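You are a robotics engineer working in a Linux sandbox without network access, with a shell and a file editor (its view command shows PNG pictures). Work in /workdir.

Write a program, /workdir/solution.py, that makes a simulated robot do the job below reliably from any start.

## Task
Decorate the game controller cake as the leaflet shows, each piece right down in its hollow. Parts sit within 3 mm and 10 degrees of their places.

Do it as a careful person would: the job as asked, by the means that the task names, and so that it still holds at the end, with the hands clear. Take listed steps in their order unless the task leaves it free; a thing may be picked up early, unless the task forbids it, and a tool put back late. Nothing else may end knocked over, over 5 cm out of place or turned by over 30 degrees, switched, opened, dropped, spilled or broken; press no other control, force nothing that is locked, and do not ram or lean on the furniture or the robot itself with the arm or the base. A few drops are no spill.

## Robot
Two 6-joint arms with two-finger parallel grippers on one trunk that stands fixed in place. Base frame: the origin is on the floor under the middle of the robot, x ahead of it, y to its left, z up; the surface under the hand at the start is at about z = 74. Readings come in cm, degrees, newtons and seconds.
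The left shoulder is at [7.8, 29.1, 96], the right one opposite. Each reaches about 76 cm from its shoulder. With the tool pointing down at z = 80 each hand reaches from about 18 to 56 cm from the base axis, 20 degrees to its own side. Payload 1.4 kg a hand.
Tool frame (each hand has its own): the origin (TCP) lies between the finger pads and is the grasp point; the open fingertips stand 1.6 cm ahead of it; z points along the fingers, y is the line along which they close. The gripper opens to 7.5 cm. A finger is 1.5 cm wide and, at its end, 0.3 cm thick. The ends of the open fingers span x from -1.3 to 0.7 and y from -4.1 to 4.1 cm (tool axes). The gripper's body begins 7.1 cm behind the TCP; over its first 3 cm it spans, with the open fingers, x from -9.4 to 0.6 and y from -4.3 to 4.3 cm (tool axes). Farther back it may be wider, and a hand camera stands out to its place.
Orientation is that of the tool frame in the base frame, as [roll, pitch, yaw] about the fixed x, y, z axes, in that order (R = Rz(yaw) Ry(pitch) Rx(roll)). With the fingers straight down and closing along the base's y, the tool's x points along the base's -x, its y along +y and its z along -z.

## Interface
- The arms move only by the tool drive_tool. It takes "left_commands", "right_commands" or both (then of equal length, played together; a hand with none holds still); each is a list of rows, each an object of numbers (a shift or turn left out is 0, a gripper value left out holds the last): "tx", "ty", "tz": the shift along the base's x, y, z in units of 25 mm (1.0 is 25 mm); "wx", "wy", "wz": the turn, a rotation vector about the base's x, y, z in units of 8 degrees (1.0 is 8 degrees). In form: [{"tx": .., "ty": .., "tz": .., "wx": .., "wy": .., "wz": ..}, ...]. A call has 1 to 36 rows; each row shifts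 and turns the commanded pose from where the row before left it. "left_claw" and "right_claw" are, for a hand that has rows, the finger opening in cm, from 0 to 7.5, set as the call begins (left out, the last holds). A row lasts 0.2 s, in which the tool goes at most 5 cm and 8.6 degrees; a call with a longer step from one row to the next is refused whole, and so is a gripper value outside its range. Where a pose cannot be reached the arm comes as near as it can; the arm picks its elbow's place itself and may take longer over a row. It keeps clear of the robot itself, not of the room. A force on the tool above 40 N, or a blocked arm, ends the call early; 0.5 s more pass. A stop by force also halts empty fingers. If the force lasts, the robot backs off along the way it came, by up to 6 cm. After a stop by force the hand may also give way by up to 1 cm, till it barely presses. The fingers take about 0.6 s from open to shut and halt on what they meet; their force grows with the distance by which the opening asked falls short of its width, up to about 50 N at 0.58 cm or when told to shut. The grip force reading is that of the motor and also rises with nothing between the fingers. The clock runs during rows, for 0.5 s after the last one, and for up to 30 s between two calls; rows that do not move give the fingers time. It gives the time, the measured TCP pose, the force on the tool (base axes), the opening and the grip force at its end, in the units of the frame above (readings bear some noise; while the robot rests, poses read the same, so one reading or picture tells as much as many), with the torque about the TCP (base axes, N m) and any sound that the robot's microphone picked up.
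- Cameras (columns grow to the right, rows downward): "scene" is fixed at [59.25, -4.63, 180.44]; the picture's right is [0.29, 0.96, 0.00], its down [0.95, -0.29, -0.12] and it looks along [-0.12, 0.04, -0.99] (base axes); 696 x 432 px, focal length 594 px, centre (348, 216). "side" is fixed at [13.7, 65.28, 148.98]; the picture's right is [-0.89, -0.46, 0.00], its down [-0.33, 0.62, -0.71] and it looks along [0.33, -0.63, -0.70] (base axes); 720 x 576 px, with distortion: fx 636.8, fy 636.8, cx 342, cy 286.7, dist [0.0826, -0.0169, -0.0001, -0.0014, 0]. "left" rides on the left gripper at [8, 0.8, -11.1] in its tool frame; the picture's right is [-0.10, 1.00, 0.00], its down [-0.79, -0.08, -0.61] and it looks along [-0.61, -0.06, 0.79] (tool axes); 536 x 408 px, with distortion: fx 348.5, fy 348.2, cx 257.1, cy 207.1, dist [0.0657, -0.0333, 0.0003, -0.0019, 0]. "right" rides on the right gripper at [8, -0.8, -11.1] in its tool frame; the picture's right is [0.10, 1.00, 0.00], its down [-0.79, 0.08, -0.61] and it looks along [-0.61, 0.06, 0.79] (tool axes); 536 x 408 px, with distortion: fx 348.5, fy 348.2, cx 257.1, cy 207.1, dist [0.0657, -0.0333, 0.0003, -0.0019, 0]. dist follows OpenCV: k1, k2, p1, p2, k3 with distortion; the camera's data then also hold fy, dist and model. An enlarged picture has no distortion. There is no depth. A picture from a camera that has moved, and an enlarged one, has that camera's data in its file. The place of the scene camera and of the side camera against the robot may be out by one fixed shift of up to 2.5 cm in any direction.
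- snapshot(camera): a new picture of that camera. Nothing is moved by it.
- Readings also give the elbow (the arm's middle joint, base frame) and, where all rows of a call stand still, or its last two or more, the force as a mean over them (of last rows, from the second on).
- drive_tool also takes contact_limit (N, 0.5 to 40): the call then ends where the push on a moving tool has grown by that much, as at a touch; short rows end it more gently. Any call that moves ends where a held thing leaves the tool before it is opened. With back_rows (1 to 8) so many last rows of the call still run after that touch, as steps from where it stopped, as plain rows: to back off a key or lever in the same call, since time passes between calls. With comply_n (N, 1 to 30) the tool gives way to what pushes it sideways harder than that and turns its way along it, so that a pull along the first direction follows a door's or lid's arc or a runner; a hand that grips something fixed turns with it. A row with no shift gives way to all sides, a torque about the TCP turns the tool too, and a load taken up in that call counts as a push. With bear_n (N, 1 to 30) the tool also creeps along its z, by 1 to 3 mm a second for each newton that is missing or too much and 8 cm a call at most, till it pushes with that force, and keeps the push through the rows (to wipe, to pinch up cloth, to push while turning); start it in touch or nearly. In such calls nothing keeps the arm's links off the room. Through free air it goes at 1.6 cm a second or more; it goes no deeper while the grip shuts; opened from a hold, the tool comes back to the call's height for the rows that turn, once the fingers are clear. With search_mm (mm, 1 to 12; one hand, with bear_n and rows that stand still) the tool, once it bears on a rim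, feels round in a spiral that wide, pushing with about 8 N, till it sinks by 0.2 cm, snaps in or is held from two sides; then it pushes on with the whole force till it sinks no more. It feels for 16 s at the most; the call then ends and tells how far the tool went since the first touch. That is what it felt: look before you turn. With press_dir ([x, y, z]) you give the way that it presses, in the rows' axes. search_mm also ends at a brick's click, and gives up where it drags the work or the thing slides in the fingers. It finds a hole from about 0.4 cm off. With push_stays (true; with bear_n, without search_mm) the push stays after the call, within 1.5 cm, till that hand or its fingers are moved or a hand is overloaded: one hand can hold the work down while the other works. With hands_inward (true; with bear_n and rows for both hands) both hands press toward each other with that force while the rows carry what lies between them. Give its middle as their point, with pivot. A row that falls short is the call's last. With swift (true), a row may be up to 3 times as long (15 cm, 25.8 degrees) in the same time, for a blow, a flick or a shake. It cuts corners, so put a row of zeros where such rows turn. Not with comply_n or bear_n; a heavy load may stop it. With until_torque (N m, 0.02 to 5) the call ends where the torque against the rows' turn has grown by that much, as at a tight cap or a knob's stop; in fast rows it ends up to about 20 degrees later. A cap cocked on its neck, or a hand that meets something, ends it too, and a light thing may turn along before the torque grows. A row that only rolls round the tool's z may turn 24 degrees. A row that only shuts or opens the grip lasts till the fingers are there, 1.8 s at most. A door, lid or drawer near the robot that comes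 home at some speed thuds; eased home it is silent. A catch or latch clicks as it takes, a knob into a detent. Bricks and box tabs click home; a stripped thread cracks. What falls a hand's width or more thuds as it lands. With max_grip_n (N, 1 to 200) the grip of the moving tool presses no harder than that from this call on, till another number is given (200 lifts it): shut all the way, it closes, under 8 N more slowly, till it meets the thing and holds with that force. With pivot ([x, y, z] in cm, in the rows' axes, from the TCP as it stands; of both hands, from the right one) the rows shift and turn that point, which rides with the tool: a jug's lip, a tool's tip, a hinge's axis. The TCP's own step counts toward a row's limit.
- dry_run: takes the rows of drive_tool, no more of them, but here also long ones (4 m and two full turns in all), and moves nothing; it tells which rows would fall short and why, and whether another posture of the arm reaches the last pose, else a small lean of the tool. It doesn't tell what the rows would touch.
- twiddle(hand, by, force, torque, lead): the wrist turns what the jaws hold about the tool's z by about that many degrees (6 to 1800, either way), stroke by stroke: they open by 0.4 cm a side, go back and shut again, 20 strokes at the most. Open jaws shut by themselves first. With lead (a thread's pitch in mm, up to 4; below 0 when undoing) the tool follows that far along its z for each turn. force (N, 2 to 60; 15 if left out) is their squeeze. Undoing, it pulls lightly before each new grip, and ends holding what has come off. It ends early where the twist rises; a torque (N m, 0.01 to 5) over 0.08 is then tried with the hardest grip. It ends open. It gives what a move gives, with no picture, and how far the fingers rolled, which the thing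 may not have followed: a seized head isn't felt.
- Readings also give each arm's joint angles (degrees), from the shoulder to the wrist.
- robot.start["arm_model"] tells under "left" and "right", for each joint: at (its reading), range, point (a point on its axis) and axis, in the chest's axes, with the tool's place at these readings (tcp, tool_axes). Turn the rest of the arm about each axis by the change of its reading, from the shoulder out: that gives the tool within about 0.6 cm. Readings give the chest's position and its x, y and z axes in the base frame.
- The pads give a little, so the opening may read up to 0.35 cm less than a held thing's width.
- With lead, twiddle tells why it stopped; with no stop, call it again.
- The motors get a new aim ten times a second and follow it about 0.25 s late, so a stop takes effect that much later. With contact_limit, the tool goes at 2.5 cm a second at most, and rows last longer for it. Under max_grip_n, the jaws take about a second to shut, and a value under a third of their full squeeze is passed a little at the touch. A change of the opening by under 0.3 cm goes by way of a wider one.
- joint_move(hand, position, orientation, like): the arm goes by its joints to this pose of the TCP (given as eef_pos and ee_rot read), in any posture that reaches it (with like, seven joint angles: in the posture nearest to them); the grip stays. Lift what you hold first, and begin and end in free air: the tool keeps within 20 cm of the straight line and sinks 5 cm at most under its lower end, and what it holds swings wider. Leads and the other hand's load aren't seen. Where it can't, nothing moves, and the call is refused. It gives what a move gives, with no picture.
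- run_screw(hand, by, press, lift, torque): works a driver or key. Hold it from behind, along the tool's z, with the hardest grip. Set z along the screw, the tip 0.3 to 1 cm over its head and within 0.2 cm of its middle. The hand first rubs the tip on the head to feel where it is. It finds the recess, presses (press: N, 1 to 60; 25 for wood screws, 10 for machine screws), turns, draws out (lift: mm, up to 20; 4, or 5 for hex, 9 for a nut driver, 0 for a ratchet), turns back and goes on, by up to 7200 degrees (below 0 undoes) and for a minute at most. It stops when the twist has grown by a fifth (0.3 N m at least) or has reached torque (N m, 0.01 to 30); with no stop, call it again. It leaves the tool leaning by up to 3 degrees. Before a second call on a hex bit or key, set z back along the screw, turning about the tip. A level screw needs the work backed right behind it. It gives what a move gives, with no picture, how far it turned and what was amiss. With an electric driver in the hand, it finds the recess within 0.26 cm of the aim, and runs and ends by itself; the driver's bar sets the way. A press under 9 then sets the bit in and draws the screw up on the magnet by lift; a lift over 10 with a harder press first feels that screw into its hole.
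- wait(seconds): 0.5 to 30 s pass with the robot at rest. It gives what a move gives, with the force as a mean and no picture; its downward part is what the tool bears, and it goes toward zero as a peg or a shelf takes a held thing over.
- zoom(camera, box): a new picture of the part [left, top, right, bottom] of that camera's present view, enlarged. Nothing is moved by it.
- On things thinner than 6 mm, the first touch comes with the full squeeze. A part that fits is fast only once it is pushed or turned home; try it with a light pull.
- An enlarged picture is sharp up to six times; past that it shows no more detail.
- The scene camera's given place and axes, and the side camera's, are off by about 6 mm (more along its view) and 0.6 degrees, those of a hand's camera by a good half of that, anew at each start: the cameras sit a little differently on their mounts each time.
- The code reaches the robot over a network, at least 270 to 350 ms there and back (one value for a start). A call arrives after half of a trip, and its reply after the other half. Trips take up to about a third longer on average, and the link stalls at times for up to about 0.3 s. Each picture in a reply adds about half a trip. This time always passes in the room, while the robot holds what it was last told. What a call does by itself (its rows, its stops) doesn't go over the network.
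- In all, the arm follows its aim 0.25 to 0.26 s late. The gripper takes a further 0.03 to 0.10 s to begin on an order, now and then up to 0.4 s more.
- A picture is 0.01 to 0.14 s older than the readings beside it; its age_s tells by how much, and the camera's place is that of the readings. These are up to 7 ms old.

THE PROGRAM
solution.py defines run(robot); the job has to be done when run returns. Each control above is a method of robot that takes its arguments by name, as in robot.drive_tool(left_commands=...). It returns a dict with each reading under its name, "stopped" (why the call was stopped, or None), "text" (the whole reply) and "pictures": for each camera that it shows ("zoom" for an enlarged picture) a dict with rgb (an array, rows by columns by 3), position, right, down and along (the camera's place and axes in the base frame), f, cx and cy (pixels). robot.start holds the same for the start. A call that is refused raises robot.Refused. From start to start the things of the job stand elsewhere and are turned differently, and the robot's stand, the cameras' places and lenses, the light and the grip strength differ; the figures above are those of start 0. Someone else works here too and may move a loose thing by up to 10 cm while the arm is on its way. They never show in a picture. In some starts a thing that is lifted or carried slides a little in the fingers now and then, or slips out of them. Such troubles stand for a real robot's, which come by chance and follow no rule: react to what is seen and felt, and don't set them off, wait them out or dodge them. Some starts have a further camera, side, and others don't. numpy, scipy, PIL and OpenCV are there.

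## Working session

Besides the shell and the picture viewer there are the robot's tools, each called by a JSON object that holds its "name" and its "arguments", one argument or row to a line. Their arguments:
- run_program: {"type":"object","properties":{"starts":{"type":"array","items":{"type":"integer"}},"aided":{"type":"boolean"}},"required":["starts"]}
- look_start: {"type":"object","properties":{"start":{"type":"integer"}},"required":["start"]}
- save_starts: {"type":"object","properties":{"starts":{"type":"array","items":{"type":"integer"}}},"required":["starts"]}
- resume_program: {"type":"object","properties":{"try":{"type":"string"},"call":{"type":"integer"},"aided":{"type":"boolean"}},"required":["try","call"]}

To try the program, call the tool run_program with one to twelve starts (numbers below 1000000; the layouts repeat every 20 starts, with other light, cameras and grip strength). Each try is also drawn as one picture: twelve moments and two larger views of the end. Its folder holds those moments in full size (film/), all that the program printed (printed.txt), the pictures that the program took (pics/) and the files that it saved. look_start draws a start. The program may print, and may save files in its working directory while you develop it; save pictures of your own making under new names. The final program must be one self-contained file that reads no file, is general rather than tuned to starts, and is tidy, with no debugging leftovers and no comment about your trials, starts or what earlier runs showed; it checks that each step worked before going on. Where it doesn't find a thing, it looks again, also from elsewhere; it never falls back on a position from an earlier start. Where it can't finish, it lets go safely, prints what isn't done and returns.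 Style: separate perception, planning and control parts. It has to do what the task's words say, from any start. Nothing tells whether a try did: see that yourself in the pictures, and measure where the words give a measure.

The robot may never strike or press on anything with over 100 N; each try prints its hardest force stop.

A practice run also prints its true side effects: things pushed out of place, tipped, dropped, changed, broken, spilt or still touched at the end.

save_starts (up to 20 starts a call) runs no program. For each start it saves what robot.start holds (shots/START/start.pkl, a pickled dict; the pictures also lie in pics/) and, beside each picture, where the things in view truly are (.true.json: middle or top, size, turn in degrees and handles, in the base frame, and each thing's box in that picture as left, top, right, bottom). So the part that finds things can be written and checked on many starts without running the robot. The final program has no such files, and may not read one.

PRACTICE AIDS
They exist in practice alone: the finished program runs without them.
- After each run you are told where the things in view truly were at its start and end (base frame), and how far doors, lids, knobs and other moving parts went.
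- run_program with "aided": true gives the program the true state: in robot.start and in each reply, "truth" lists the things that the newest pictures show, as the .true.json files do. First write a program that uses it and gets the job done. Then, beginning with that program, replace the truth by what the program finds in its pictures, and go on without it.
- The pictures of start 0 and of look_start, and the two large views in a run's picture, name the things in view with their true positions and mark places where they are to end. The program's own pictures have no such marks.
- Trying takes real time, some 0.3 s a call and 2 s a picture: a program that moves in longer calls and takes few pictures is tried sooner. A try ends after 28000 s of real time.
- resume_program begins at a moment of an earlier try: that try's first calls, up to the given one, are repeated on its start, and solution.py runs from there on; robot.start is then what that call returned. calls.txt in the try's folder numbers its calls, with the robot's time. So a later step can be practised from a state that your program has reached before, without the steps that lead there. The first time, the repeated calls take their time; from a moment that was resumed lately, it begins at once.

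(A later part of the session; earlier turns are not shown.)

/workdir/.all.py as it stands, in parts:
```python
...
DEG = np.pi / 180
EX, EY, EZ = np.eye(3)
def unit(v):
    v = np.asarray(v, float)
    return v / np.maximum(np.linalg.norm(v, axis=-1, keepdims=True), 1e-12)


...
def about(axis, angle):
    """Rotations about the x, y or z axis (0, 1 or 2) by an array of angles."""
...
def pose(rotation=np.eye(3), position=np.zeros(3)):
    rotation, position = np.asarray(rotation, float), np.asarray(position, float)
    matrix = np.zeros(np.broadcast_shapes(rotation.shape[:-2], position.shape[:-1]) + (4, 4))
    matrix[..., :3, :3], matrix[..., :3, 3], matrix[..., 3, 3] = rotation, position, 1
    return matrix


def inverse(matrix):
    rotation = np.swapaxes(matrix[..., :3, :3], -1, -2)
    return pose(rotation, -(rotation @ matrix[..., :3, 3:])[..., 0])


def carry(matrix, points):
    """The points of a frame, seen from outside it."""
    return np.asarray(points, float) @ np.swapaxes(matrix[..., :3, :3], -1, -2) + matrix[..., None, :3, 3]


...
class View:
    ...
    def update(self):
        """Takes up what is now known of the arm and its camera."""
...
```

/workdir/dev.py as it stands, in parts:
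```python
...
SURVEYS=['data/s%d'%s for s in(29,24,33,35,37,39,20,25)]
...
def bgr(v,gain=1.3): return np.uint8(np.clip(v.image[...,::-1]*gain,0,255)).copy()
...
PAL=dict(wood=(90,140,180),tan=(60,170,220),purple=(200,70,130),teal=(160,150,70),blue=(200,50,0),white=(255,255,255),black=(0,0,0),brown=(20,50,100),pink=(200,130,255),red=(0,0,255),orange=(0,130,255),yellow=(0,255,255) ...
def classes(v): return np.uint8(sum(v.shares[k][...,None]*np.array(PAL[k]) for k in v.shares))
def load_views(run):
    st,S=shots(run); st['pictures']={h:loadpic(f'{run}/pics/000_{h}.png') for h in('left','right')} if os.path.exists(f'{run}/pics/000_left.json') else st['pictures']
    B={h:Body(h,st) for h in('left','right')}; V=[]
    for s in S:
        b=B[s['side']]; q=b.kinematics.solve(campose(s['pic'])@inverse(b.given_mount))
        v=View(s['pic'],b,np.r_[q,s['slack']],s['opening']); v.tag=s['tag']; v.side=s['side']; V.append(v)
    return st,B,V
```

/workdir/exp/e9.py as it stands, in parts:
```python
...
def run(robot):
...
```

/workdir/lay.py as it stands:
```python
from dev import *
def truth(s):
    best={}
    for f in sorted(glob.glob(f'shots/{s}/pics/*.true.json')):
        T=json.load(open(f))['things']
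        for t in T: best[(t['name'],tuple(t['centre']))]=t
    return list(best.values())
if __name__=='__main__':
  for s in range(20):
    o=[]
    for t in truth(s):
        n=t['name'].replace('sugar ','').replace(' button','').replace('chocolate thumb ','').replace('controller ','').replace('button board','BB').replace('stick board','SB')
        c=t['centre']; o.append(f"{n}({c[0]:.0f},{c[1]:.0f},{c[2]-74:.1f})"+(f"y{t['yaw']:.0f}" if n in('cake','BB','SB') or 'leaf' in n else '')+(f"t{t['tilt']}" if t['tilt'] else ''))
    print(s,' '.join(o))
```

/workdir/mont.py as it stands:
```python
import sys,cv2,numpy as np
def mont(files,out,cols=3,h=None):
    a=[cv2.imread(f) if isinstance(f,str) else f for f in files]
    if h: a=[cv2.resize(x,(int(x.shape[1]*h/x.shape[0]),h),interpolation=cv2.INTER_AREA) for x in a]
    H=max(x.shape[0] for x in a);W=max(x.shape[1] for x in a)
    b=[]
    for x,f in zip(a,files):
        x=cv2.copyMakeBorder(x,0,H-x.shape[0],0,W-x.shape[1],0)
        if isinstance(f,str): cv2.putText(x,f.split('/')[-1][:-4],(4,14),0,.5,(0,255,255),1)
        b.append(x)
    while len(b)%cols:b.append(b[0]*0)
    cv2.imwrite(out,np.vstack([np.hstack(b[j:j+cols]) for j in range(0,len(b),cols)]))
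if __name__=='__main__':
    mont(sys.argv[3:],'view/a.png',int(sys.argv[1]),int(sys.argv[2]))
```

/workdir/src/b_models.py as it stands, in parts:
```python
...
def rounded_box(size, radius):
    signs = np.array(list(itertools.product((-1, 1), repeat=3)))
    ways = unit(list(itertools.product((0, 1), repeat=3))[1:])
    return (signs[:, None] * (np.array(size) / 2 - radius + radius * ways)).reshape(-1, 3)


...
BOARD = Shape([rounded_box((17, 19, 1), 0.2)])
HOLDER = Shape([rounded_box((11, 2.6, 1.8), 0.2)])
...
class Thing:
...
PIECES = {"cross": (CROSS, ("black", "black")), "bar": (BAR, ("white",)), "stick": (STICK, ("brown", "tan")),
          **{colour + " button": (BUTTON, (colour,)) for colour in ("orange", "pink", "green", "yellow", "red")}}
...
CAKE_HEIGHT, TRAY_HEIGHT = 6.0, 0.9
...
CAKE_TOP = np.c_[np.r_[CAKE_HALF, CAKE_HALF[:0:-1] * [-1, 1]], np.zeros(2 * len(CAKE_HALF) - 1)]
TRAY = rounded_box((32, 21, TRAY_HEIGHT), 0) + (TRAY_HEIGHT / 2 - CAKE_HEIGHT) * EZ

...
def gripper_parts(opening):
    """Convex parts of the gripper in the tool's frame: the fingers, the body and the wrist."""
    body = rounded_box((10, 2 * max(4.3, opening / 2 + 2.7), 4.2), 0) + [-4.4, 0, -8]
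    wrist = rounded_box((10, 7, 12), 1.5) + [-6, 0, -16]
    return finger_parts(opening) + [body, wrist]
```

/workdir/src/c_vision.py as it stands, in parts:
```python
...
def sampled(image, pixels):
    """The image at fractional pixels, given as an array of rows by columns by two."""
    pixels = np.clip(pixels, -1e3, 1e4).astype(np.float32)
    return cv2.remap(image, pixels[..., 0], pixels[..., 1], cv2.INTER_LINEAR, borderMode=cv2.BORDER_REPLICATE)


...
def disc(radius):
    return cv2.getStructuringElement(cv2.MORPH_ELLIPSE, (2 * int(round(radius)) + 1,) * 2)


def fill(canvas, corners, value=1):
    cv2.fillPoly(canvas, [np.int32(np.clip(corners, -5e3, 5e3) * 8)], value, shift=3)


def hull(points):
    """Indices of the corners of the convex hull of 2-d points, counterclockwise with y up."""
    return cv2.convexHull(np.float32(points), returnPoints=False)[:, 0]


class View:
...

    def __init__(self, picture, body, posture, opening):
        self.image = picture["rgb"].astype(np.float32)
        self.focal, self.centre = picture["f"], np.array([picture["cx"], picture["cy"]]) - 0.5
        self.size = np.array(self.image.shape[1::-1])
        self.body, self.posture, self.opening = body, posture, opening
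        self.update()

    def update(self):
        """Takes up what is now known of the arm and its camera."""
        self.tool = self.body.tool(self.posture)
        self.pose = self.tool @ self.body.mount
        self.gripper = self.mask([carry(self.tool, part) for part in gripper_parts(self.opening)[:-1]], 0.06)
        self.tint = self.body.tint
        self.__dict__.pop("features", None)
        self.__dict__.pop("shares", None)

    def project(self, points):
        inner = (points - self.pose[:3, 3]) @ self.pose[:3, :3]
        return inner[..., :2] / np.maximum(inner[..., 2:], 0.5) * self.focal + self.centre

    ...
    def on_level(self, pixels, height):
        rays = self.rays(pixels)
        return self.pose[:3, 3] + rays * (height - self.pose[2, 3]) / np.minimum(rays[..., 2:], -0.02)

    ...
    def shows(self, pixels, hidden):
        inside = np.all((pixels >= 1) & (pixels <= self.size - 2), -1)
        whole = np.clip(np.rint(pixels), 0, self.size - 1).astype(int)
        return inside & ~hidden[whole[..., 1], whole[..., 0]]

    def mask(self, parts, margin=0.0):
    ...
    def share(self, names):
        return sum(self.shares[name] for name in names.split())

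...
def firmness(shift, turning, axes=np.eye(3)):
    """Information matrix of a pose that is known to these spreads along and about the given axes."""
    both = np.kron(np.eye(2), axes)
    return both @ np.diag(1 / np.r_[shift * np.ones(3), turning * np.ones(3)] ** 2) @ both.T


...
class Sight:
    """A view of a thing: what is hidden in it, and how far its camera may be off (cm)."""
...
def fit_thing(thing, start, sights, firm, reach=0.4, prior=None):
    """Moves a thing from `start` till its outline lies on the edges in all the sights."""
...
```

View /workdir/start0/pics/000_side.png

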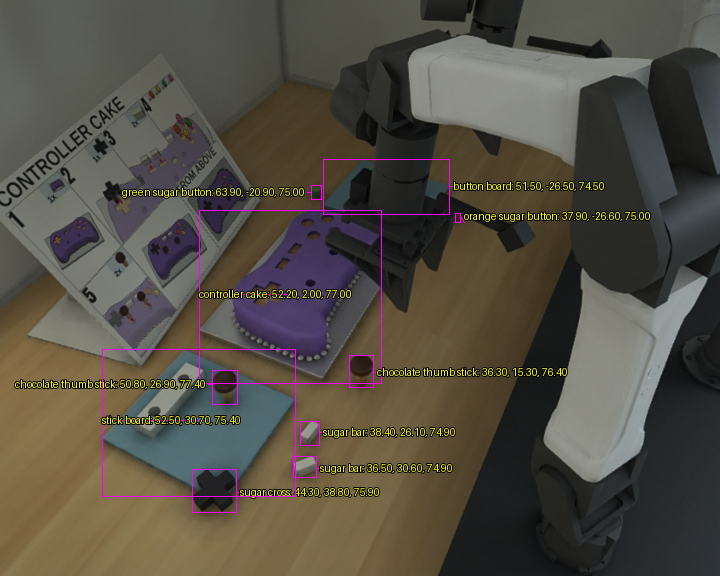

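View /workdir/start0/pics/000_scene.png

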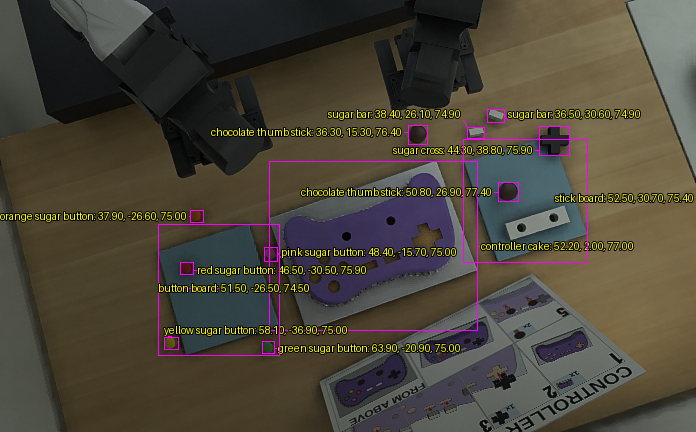

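```bash
cd /workdir && cat >> dev.py <<'E'
def load_cal(run):
    st,B,V=load_views(run)
    cake,c=pickle.load(open(run+'/cal.pkl','rb'))
    for h in B: B[h].mount,B[h].tint,B[h].errors=c[h]
    for v in V: v.update()
    tr=[t for t in st['truth'] if 'controller' in t['name']][0]
    W=cake@inverse(pose(about(2,tr['yaw']*DEG),np.array(tr['centre'])+[0,0,3]))  # true world -> my world
    return st,B,V,cake,W
E
cat > t12.py <<'E'
from dev import *
st,B,V,cake,W=load_cal(sys.argv[1])
S=[v for v in V if v.tag=='survey']
mont([bgr(v) for v in S]+[classes(v) for v in S],'view/a.png',4,300)
E
python t12.py data/s33
```

```text
(no output)
```

View /workdir/view/a.png

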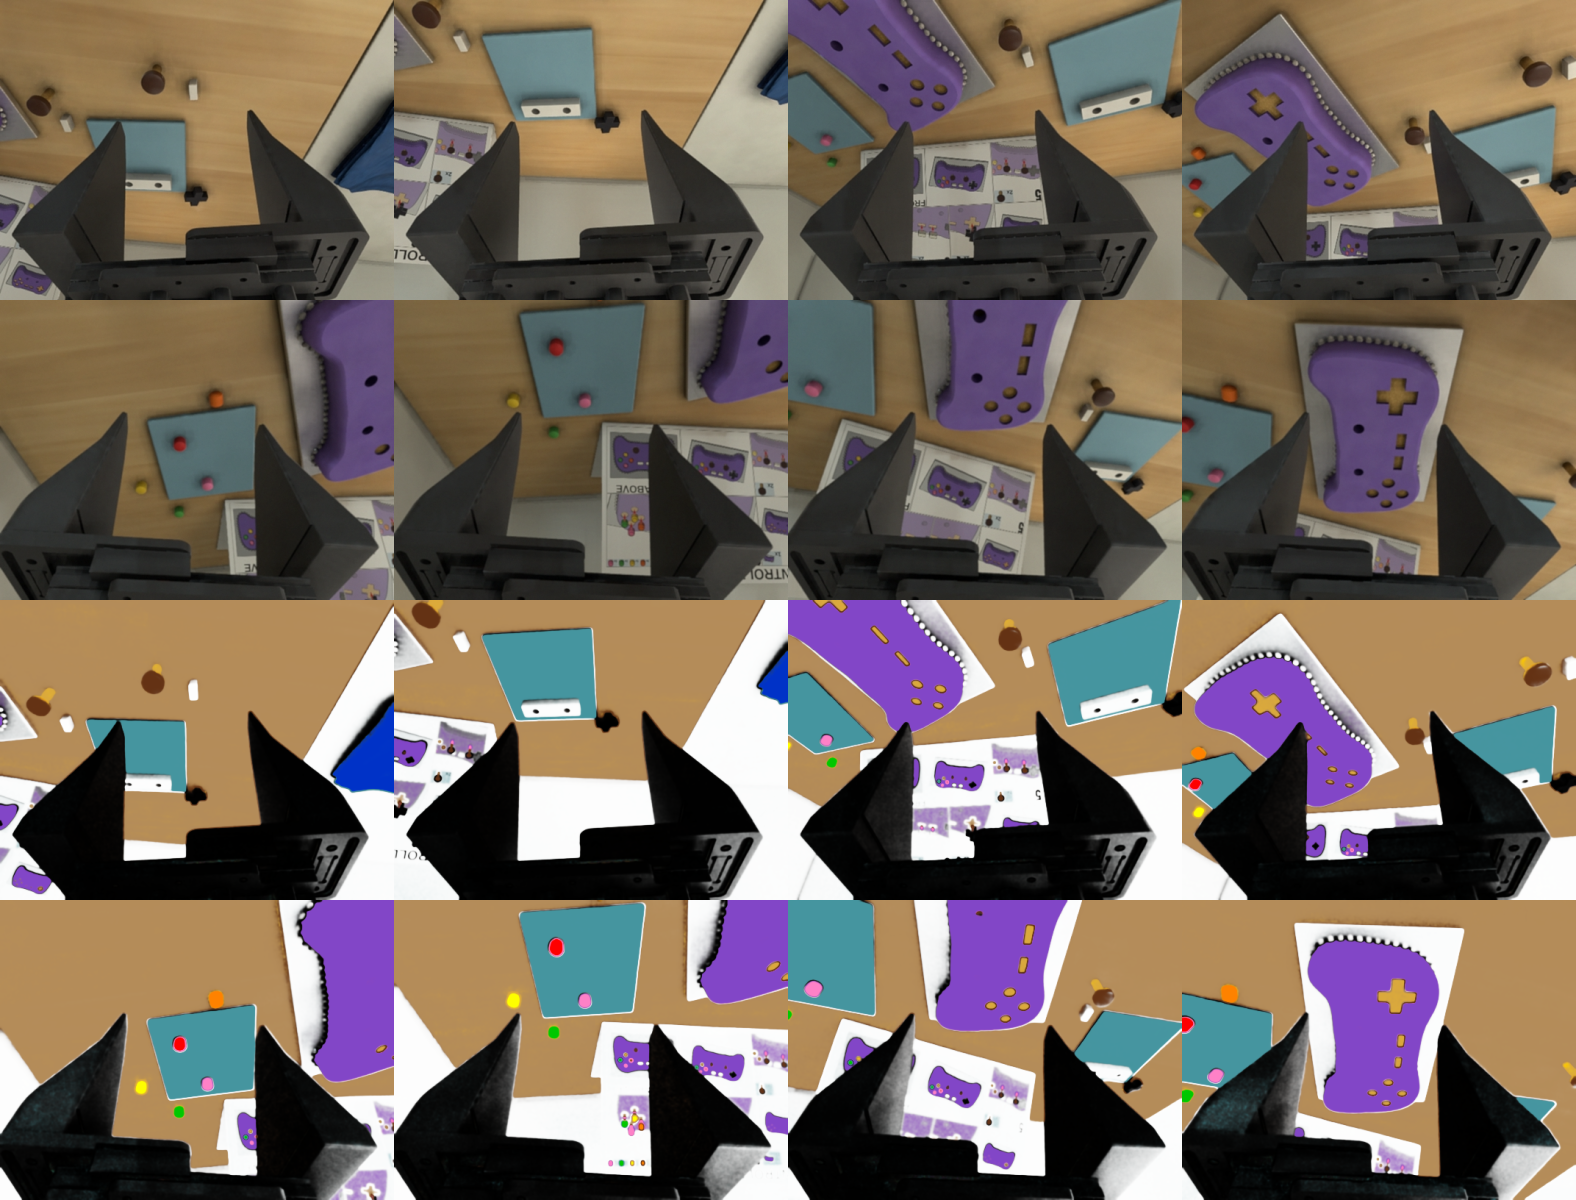

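```bash
cd /workdir && cat > src/e_scene.py <<'E'

# =====================================================================================================================
# Perception, third part: the table, what stands on it, and where the pieces lie.
# =====================================================================================================================

CELL, PLAN_CORNER = 0.25, np.array([5.0, -80.0])
PLAN = PLAN_CORNER + CELL * np.stack(np.meshgrid(np.arange(340), np.arange(640)), -1)  # rows along y, columns along x


def cells(points):
    """Index into a plan for points."""
    index = np.clip(np.rint((np.nan_to_num(points[..., :2]) - PLAN_CORNER) / CELL), 0, np.array(PLAN.shape[1::-1]) - 1)
    return index[..., 1].astype(int), index[..., 0].astype(int)


def at_level(level):
    return np.dstack([PLAN, level + np.zeros(PLAN.shape[:2])])


def footprint(points, convex=True):
    canvas = np.zeros(PLAN.shape[:2], np.uint8)
    fill(canvas, ((points[hull(points[:, :2])] if convex else points)[:, :2] - PLAN_CORNER) / CELL)
    return canvas > 0


def grown(region, margin):
    """A region of the plan with a margin added, or taken off where that is negative."""
    if margin < 0:
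        return ~grown(~region, -margin)
    return cv2.distanceTransform(np.uint8(~region), cv2.DIST_L2, 5) * CELL <= margin


def patches(region):
    """The connected patches of a region, largest first."""
    count, labels, stats, _ = cv2.connectedComponentsWithStats(np.uint8(region))
    return (labels == label for label in 1 + np.argsort(-stats[1:count, cv2.CC_STAT_AREA]))


def clipped(points, normal, limit):
    """Points whose hull is the part of the given hull that lies short of a plane."""
    depth = points @ normal - limit
    near, far = depth <= 0, depth > 0
    part = depth[near, None] / (depth[near, None] - depth[far])
    return np.r_[points[near], (points[near, None] + part[..., None] * (points[far] - points[near, None])).reshape(-1, 3)]


class Scene:
    """The cake, the boards, the room's bounds and the pieces, as last seen."""

    def __init__(self, cake, views):
        self.cake, self.table = cake, cake[2, 3] - CAKE_HEIGHT
        self.boards, self.holders, self.pieces = [], [], []
        self.find_boards(views)
        self.find_holders(views)
        self.find_bounds(views)

    def votes(self, views, colours, level):
        """For each view, the share of the colours at each cell of the plan; NaN where it doesn't show the cell."""
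        found = []
        for view in views:
            pixels = view.project(at_level(level))
            shown = view.shows(pixels, view.covered | view.mask([carry(self.cake, CAKE_BODY)]))
            found.append(np.where(shown, sampled(view.share(colours), pixels), np.nan))
        return np.array(found)

    def majority(self, views, colours, level):
        votes = self.votes(views, colours, level)
        return np.nansum(votes - 0.5, 0) > 0

    def find_boxes(self, views, region, shape, colours, floor):
        """Fits a level box to each patch of the region that has about its size."""
        boxes, size = [], shape.size
        for patch in itertools.islice(patches(region), 4):
            middle, sides, angle = cv2.minAreaRect(np.float32(PLAN[patch]))
            if np.all(np.abs(np.sort(sides) / np.sort(size[:2]) - 0.9) < 0.45):
                angle += 90 * ((sides[0] > sides[1]) != (size[0] > size[1]))
                start = pose(about(2, angle * DEG), np.r_[middle, floor + size[2] / 2])
                box = Thing("box", shape, (colours,), start)
                sights = [Sight(view, self.hidden(view, start[:3, 3], floor), 0.15) for view in views
                          if view.shows(view.project(start[:3, 3]), view.covered)]
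                if sights:
                    box.pose = fit_thing(box, start, sights, firmness([0.5, 0.5, 0.02], np.array([0.02, 0.02, 3]) * DEG), 0.8).place
                boxes.append(box)
        return boxes

    def find_boards(self, views):
        region = grown(grown(self.majority(views, "teal", self.table + BOARD.size[2]), -0.6), 0.6)
        self.boards = self.find_boxes(views, region, BOARD, "teal", self.table)

    def find_holders(self, views):
        floor = self.table + BOARD.size[2]
        white = self.majority(views, "white black", floor + HOLDER.size[2])
        for board in self.boards:
            region = grown(grown(white & footprint(board.parts()[0]), -0.8), 0.8)
            self.holders += self.find_boxes(views, region, HOLDER, "white", floor)

    def find_bounds(self, views):
        """Finds the open table. Whatever is beyond it is taken to rise: steeply ahead, where the leaflet leans."""
        votes = self.votes(views, "wood tan teal brown orange pink green yellow red", self.table)
        clear = grown(footprint(carry(self.cake, TRAY)), 0.7) | (np.nan_to_num(votes).max(0) > 0.6)
        for board in self.boards:
            clear |= footprint(board.parts()[0])
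        clear = next(patches(grown(grown(clear, -0.7), 0.7)))
        clear = ndimage.binary_fill_holes(grown(grown(clear, 1.5), -1.5))
        known = clear | grown(grown(~clear & np.isfinite(votes).any(0), -1), 1)
        self.open = clear
        clear = clear[tuple(ndimage.distance_transform_edt(~known, return_distances=False, return_indices=True))]
        clear |= (PLAN[..., 0] < 25) & (np.abs(PLAN[..., 1]) < 45)
        behind = PLAN[..., 0] - np.maximum.accumulate(np.where(clear, PLAN[..., 0], -100), 1)
        self.bounds = np.float32(self.table + np.minimum(1.5 * behind, 100))

    def fixtures(self):
        """Convex parts of what isn't to be moved."""
        return [carry(self.cake, CAKE_BODY), carry(self.cake, TRAY)] + [box.parts()[0] for box in self.boards + self.holders]

    def ground(self):
        """Heights of all but the pieces."""
        heights, top = self.bounds.copy(), footprint(carry(self.cake, CAKE_TOP), False)
        layers = [(footprint(part), part[:, 2].max()) for part in self.fixtures()[1:]]
        layers += [(grown(top, 1.2), self.table + 2.2), (grown(top, 0.4), self.cake[2, 3])]
        for region, height in layers:
            heights[region] = np.maximum(heights[region], height)
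        return heights

    def heights(self, without=None):
        heights = self.ground()
        for part in (part for piece in self.pieces if piece is not without for part in piece.parts()):
            region = footprint(part)
            heights[region] = np.maximum(heights[region], part[:, 2].max())
        return heights

    def hidden(self, view, point, floor, without=None):
        """What covers, in a view, a thing that stands at this point on this level."""
        away = unit((point - view.pose[:3, 3]) * [1, 1, 0])
        parts = self.fixtures() + [part for piece in self.pieces if piece is not without for part in piece.parts()]
        parts = [clipped(part, away, point @ away) for part in parts if part[:, 2].max() > floor + 0.5]
        return view.covered | view.mask([part for part in parts if len(part) > 2], 0.1)

    def sightline(self, view, pixels, lift):
        """Where the rays through pixels first come within `lift` of the ground."""
        levels = self.table + np.array([CAKE_HEIGHT, BOARD.size[2] + HOLDER.size[2], BOARD.size[2], TRAY_HEIGHT, 0])
        ground, points = self.ground(), view.on_level(pixels, levels[-1] + lift)
        for level in levels[-2::-1]:
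            higher = view.on_level(pixels, level + lift)
            points = np.where((np.abs(ground[cells(higher)] - level) < 0.05)[:, None], higher, points)
        return points

    def spot(self, view, name):
        """Places at which the view shows a patch like the named piece, each with a score from 0 to 1."""
        shape, colours = PIECES[name]
        main, lift = shape.parts[0] if shape.round else shape.points, shape.size[2] / 2 + shape.parts[0][:, 2].mean()
        area = np.prod(np.ptp(main, axis=0)) ** (2 / 3) * 1.1
        lookalikes = [] if name not in ("bar", "cross") else [carry(self.cake, TRAY)] + [box.parts()[0] for box in self.holders]
        region = np.uint8((view.share(colours[0]) > 0.5) & ~view.covered & ~view.mask(lookalikes, 0.25))
        scale = view.scale(view.on_level(view.size / 2, self.table))
        count, _, stats, middles = cv2.connectedComponentsWithStats(cv2.morphologyEx(region, cv2.MORPH_OPEN, disc(0.3 * scale)))
        if count < 2:
            return []
        places = self.sightline(view, middles[1:], lift)
        sizes = stats[1:, cv2.CC_STAT_AREA] / view.scale(places) ** 2 / area
        lengths = stats[1:, 2:4].max(1) / view.scale(places)
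        scores = np.exp(-np.log(sizes) ** 2 / 0.6) * self.open[cells(places)] * (lengths < 2 * shape.radius + 2.5)
        return [(place, score) for place, score in zip(places, scores) if score > 0.08]

    def candidates(self, views, name):
        """Places where the views agree that the named piece may be, the likeliest first."""
        spots, found = [spot for view in views for spot in self.spot(view, name)], []
        while spots:
            places, scores = (np.array(column) for column in zip(*spots))
            near = np.linalg.norm(places[:, None, :2] - places[:, :2], axis=2) < 2.2
            group = near[np.argmax(near @ scores)]
            found.append((np.average(places[group], 0, scores[group]), scores[group].sum()))
            spots = [spot for spot, taken in zip(spots, group) if not taken]
        return found
E
python - <<'E'
import re
p='/workdir/src/b_models.py'; s=open(p).read()
s=s.replace("TRAY = rounded_box","CAKE_BODY = np.r_[CAKE_TOP, CAKE_TOP * 1.05 - (CAKE_HEIGHT - TRAY_HEIGHT) * EZ]\nTRAY = rounded_box")
s=s.replace("body = rounded_box((10, 2 * max(4.3, opening / 2 + 2.7), 4.2), 0) + [-4.4, 0, -8]","body = rounded_box((10, 2 * max(4.3, opening / 2 + 2.7), 4.4), 0) + [-4.4, 0, -7.9]")
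open(p,'w').write(s)
p='/workdir/src/c_vision.py'; s=open(p).read()
s=s.replace('''    def __init__(self, picture, body, posture, opening):''','''    def __init__(self, picture, body, posture, opening, other_arm=()):''')
s=s.replace('''self.body, self.posture, self.opening = body, posture, opening''','''self.body, self.posture, self.opening, self.other_arm = body, posture, opening, other_arm''')
s=s.replace('''        self.tint = self.body.tint
''','''        self.covered = self.gripper | self.mask(self.other_arm, 0.15)
        self.tint = self.body.tint
''')
open(p,'w').write(s)
E
cat > t13.py <<'E'
from dev import *
from multiprocessing import Pool
cv2.setNumThreads(1)
NAMES={'cross':'sugar cross','bar':'sugar bar','stick':'chocolate thumb stick',**{c+' button':c+' sugar button' for c in('orange','pink','green','yellow','red')}}
def one(run):
    st,B,V,cake,W=load_cal(run); t0=time.time()
    S=[v for v in V if v.tag in('survey','cake')]
    sc=Scene(cake,S); t1=time.time(); o=[run]
    Wi=inverse(W)
    for b in sc.boards+sc.holders:
        P=Wi@b.pose; o.append('%s y%.0f'%(np.round(P[:3,3],1),np.degrees(np.arctan2(P[1,0],P[0,0]))))
    o.append('true '+' '.join('%s y%.0f'%(t['centre'],t['yaw']) for t in st['truth'] if 'board' in t['name']))
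    im=np.uint8(np.clip((sc.ground()-sc.table)*25+40,0,255))[...,None].repeat(3,2); im[...,1][sc.open]+=30
    tr=[t for t in truth_of(run)]
    for n in PIECES:
        C=sc.candidates(S,n); T=np.array([t['centre'] for t in tr if t['name']==NAMES[n]])
        o.append('\n   ' if n in('cross','orange button') else '');o.append(n[:3]+':')
        for p,s in C:
            d=np.linalg.norm(T[:,:2]-carry(Wi,p[None])[0,:2],axis=1).min(); o.append('%.1f(%.1f)'%(s,d))
            cv2.circle(im,tuple(int(c) for c in cells(p)[::-1]),4,PAL[PIECES[n][1][0]],-1)
    o.append('t %.1f %.1f'%(t1-t0,time.time()-t1))
    return ' '.join(o),np.ascontiguousarray(im.transpose(1,0,2)[::-1,::-1])
from lay import truth
def truth_of(run): return truth(int(run[6:])%20)
with Pool(2) as p: R=p.map(one,SURVEYS)
for o,_ in R: print(o)
mont([r[1] for r in R],'view/a.png',2)
E
OMP_NUM_THREADS=1 python t13.py
```

```text
data/s29 [ 51.6 -16.9  74.5] y90 [51.6 39.5 74.5] y90 true [51.5, 39.5, 75.4] y-90 [51.5, -16.5, 74.5] y-90 
    cro: 2.8(0.4) 0.1(44.9)  bar: 5.6(0.5) 3.1(0.8) 2.1(11.5) 1.0(69.5) 0.9(82.9) 0.9(89.7) 0.8(19.9) 0.8(13.0) 0.8(47.2) 0.7(73.6) 0.6(61.5) 0.4(82.0) 0.4(82.8) 0.4(163.1) 0.2(9.5)  sti: 0.9(0.3) 0.7(1.6) 0.1(3.8) 
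    ora: 5.1(0.5)  pin: 8.8(0.4)  gre: 4.9(0.3)  yel: 3.9(0.6) 0.8(2.9) 0.1(53.9)  red: 4.6(0.2) t 6.2 0.7
data/s24 [ 51.7 -36.8  74.5] y90 [51.5 19.5 74.5] y90 true [51.5, -36.5, 74.5] y-90 [51.5, 19.5, 75.4] y-90 
    cro: 3.5(0.3) 0.9(109.0)  bar: 4.6(0.4) 2.8(0.1) 2.3(5.9) 1.4(12.1) 1.0(156.7) 0.9(88.1) 0.9(114.5) 0.8(95.5) 0.7(63.8) 0.6(94.5) 0.6(96.7)  sti: 4.1(0.6) 2.9(0.4) 
    ora: 7.8(0.2) 0.6(8.2) 0.1(13.6)  pin: 3.3(0.1) 0.9(2.6)  gre: 7.5(0.1) 0.5(12.8)  yel: 5.5(0.2) 1.5(9.2) 1.0(98.6)  red: 4.6(0.1) t 6.1 0.7
data/s33 [ 52.9 -31.6  74.5] y91 [58.7 26.  74.5] y95 true [52.9, -31.6, 74.5] y-89 [58.5, 25.9, 75.4] y-84 
    cro: 5.1(0.6) 1.0(86.8)  bar: 6.8(0.7) 1.9(32.2) 1.9(0.3) 1.0(6.1) 1.0(51.9) 0.9(25.0) 0.9(19.4) 0.8(5.5) 0.8(145.2) 0.6(25.7) 0.3(27.4) 0.2(62.3) 0.2(29.5) 0.2(66.8) 0.1(68.5) 0.1(52.5)  sti: 5.1(0.2) 1.9(0.2) 
    ora: 4.7(0.3) 0.4(14.9)  pin: 6.9(0.4)  gre: 5.0(0.6)  yel: 5.9(0.4)  red: 5.4(0.5) t 3.5 0.8
data/s35 [ 52.9 -26.9  74.5] y87 [52.2 28.  74.5] y88 true [52.6, -26.8, 74.5] y-93 [52.1, 27.9, 75.4] y-92 
    cro: 2.3(0.5)  bar: 3.2(0.9) 2.6(0.3) 1.0(15.0) 0.9(57.6) 0.8(19.9) 0.5(54.5) 0.3(65.1) 0.3(63.1) 0.2(81.8) 0.2(51.7)  sti: 2.2(0.3) 0.8(2.8) 0.5(50.7) 0.2(6.7) 
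    ora: 3.7(0.2) 0.4(8.0)  pin: 6.3(0.3) 0.7(320.3) 0.1(52.3)  gre: 4.9(0.2) 0.9(72.9) 0.8(76.3) 0.6(103.9)  yel: 3.5(0.2)  red: 3.8(0.2) t 3.7 0.8
data/s37 [ 53.7 -21.1  74.5] y92 [51.4 35.1 74.5] y85 [43.1 35.1 75.9] y88 true [51.3, 34.9, 75.4] y-95 [53.7, -21.0, 74.5] y-89 
    cro: 0.9(80.9) 0.5(137.6) 0.2(63.3)  bar: 5.0(0.1) 3.6(0.2) 1.1(6.8) 1.0(15.1) 1.0(8.9) 1.0(45.9) 0.9(30.8) 0.9(30.4) 0.5(43.6) 0.5(72.2) 0.4(70.5) 0.3(68.3) 0.2(215.9) 0.2(17.2) 0.1(229.2) 0.1(202.7)  sti: 4.1(0.4) 1.3(0.3) 0.3(3.5) 0.1(62.2) 
    ora: 3.8(0.1)  pin: 5.0(0.1)  gre: 3.0(0.7) 0.9(8.6) 0.6(6.5) 0.6(6.4)  yel: 3.9(0.0)  red: 4.6(0.1) t 4.9 0.8
data/s39 [ 52.5 -17.9  74.5] y95 [52.  39.2 74.5] y88 true [51.9, 39.1, 75.4] y-92 [52.2, -17.4, 74.5] y-86 
    cro: 4.8(0.2) 0.1(242.9)  bar: 5.6(0.7) 2.0(79.3) 2.0(1.4) 1.2(10.4) 1.0(77.1) 1.0(83.0) 1.0(102.6) 1.0(9.1) 1.0(110.9) 0.9(12.1) 0.9(16.0) 0.8(74.7) 0.8(78.9) 0.7(16.6) 0.4(120.9) 0.3(43.1)  sti: 3.2(0.3) 1.9(0.3) 0.7(71.5) 
    ora: 4.9(0.3) 0.5(6.8)  pin: 4.2(0.2)  gre: 4.8(0.3)  yel: 4.4(0.3)  red: 5.9(0.1) t 5.0 0.8
data/s20 [ 51.6 -26.5  74.5] y90 [52.4 30.8 74.5] y90 true [51.5, -26.5, 74.5] y-90 [52.4, 30.8, 75.4] y-90 
    cro: 2.2(0.5) 0.1(60.2)  bar: 3.7(0.6) 3.3(0.7) 1.9(6.4) 1.0(27.9) 1.0(19.9) 0.9(174.4) 0.9(115.5) 0.8(93.3) 0.8(98.6) 0.8(80.7) 0.7(55.7) 0.6(74.4) 0.5(172.9) 0.5(15.4) 0.5(95.3) 0.5(109.6) 0.4(16.7) 0.4(176.3) 0.4(94.7) 0.3(71.5) 0.2(66.4) 0.2(97.5) 0.2(74.0) 0.1(98.3) 0.1(72.1) 0.1(227.5)  sti: 4.8(0.3) 3.1(0.4) 1.1(34.2) 0.6(32.1) 0.5(63.4) 
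    ora: 3.9(0.1) 1.0(121.3)  pin: 3.1(0.2) 0.4(5.6) 0.4(85.1) 0.2(121.0)  gre: 4.0(0.1) 0.9(90.7) 0.7(63.4)  yel: 4.2(0.2) 0.9(88.1)  red: 5.1(0.1) t 3.3 0.8
data/s25 [ 52.  -21.4  74.5] y91 [51.3 34.9 74.5] y90 true [51.5, 34.5, 75.4] y-90 [51.5, -21.5, 74.5] y-90 
    cro: 4.2(0.5)  bar: 2.3(0.4) 1.6(29.0) 1.0(86.3) 1.0(0.6) 0.9(96.5) 0.8(51.6) 0.8(88.3) 0.7(10.3) 0.7(67.5) 0.7(70.2) 0.6(55.0) 0.5(91.3) 0.5(41.7) 0.4(20.3) 0.3(93.3) 0.1(18.3) 0.1(223.6)  sti: 4.8(0.3) 2.6(0.5) 0.7(3.3) 0.6(8.3) 0.4(41.2) 0.2(60.6) 0.1(41.1) 
    ora: 3.9(0.5)  pin: 4.3(0.3)  gre: 4.9(0.3)  yel: 4.9(0.3)  red: 3.8(0.3) t 4.5 0.7
```

View /workdir/view/a.png

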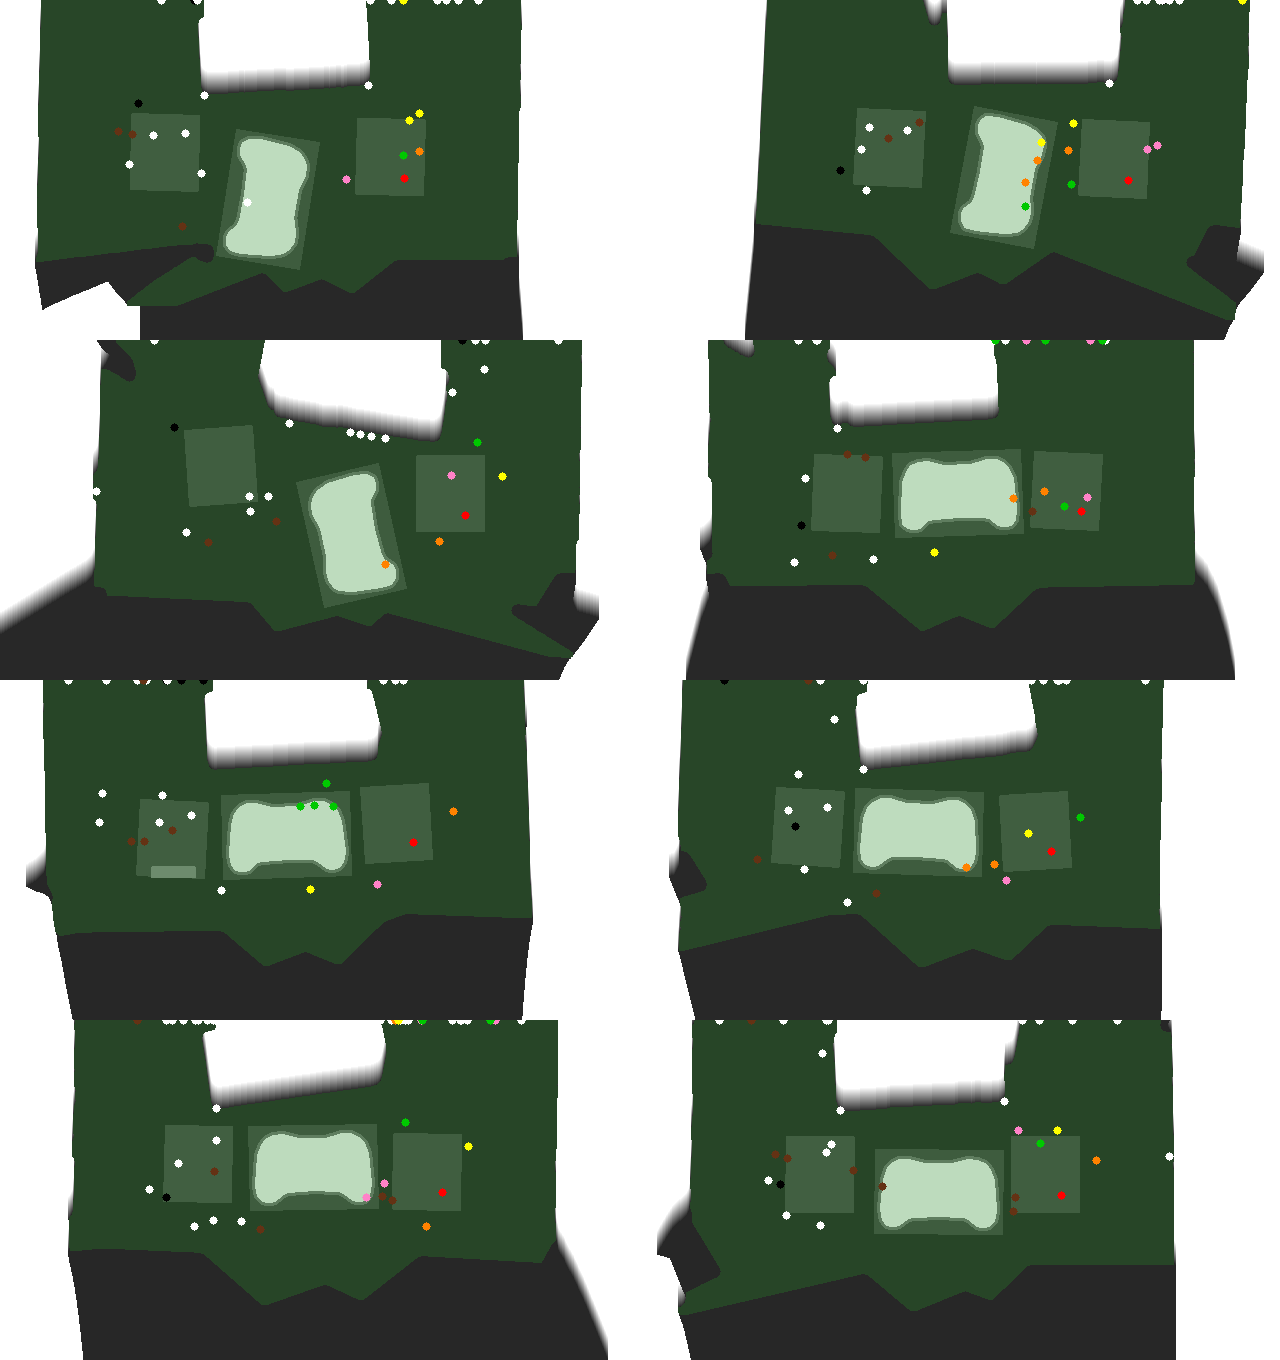

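```bash
cd /workdir && cat > t14.py <<'E'
from dev import *
ims=[]
for run in SURVEYS[:4]:
    st,B,V,cake,W=load_cal(run)
    S=[v for v in V if v.tag=='survey']; sc=Scene(cake,S)
    b=max(sc.boards,key=lambda b:b.pose[1,3]); P=b.pose.copy()
    if P[1,0]>0: P=P@pose(about(2,np.pi))
    g=np.stack(np.meshgrid(np.arange(-10,10,.05),np.arange(11,-11,-.05)),-1)
    for v in S[:2]:
        pts=carry(P,np.dstack([g,np.full(g.shape[:2],2.3)]).reshape(-1,3)).reshape(*g.shape[:2],3)
        im=np.uint8(np.clip(sampled(v.image,v.project(pts))[...,::-1]*1.3,0,255)).copy()
        for k in range(0,400,20): im[::4,k]=(0,0,255) if k%100==0 else (0,90,0)
        for k in range(0,440,20): im[k,::4]=(0,0,255) if (k-20)%100==0 else (0,90,0)
        ims.append(im)
mont(ims,'view/a.png',4)
E
OMP_NUM_THREADS=1 python t14.py
```

```text
(no output)
```

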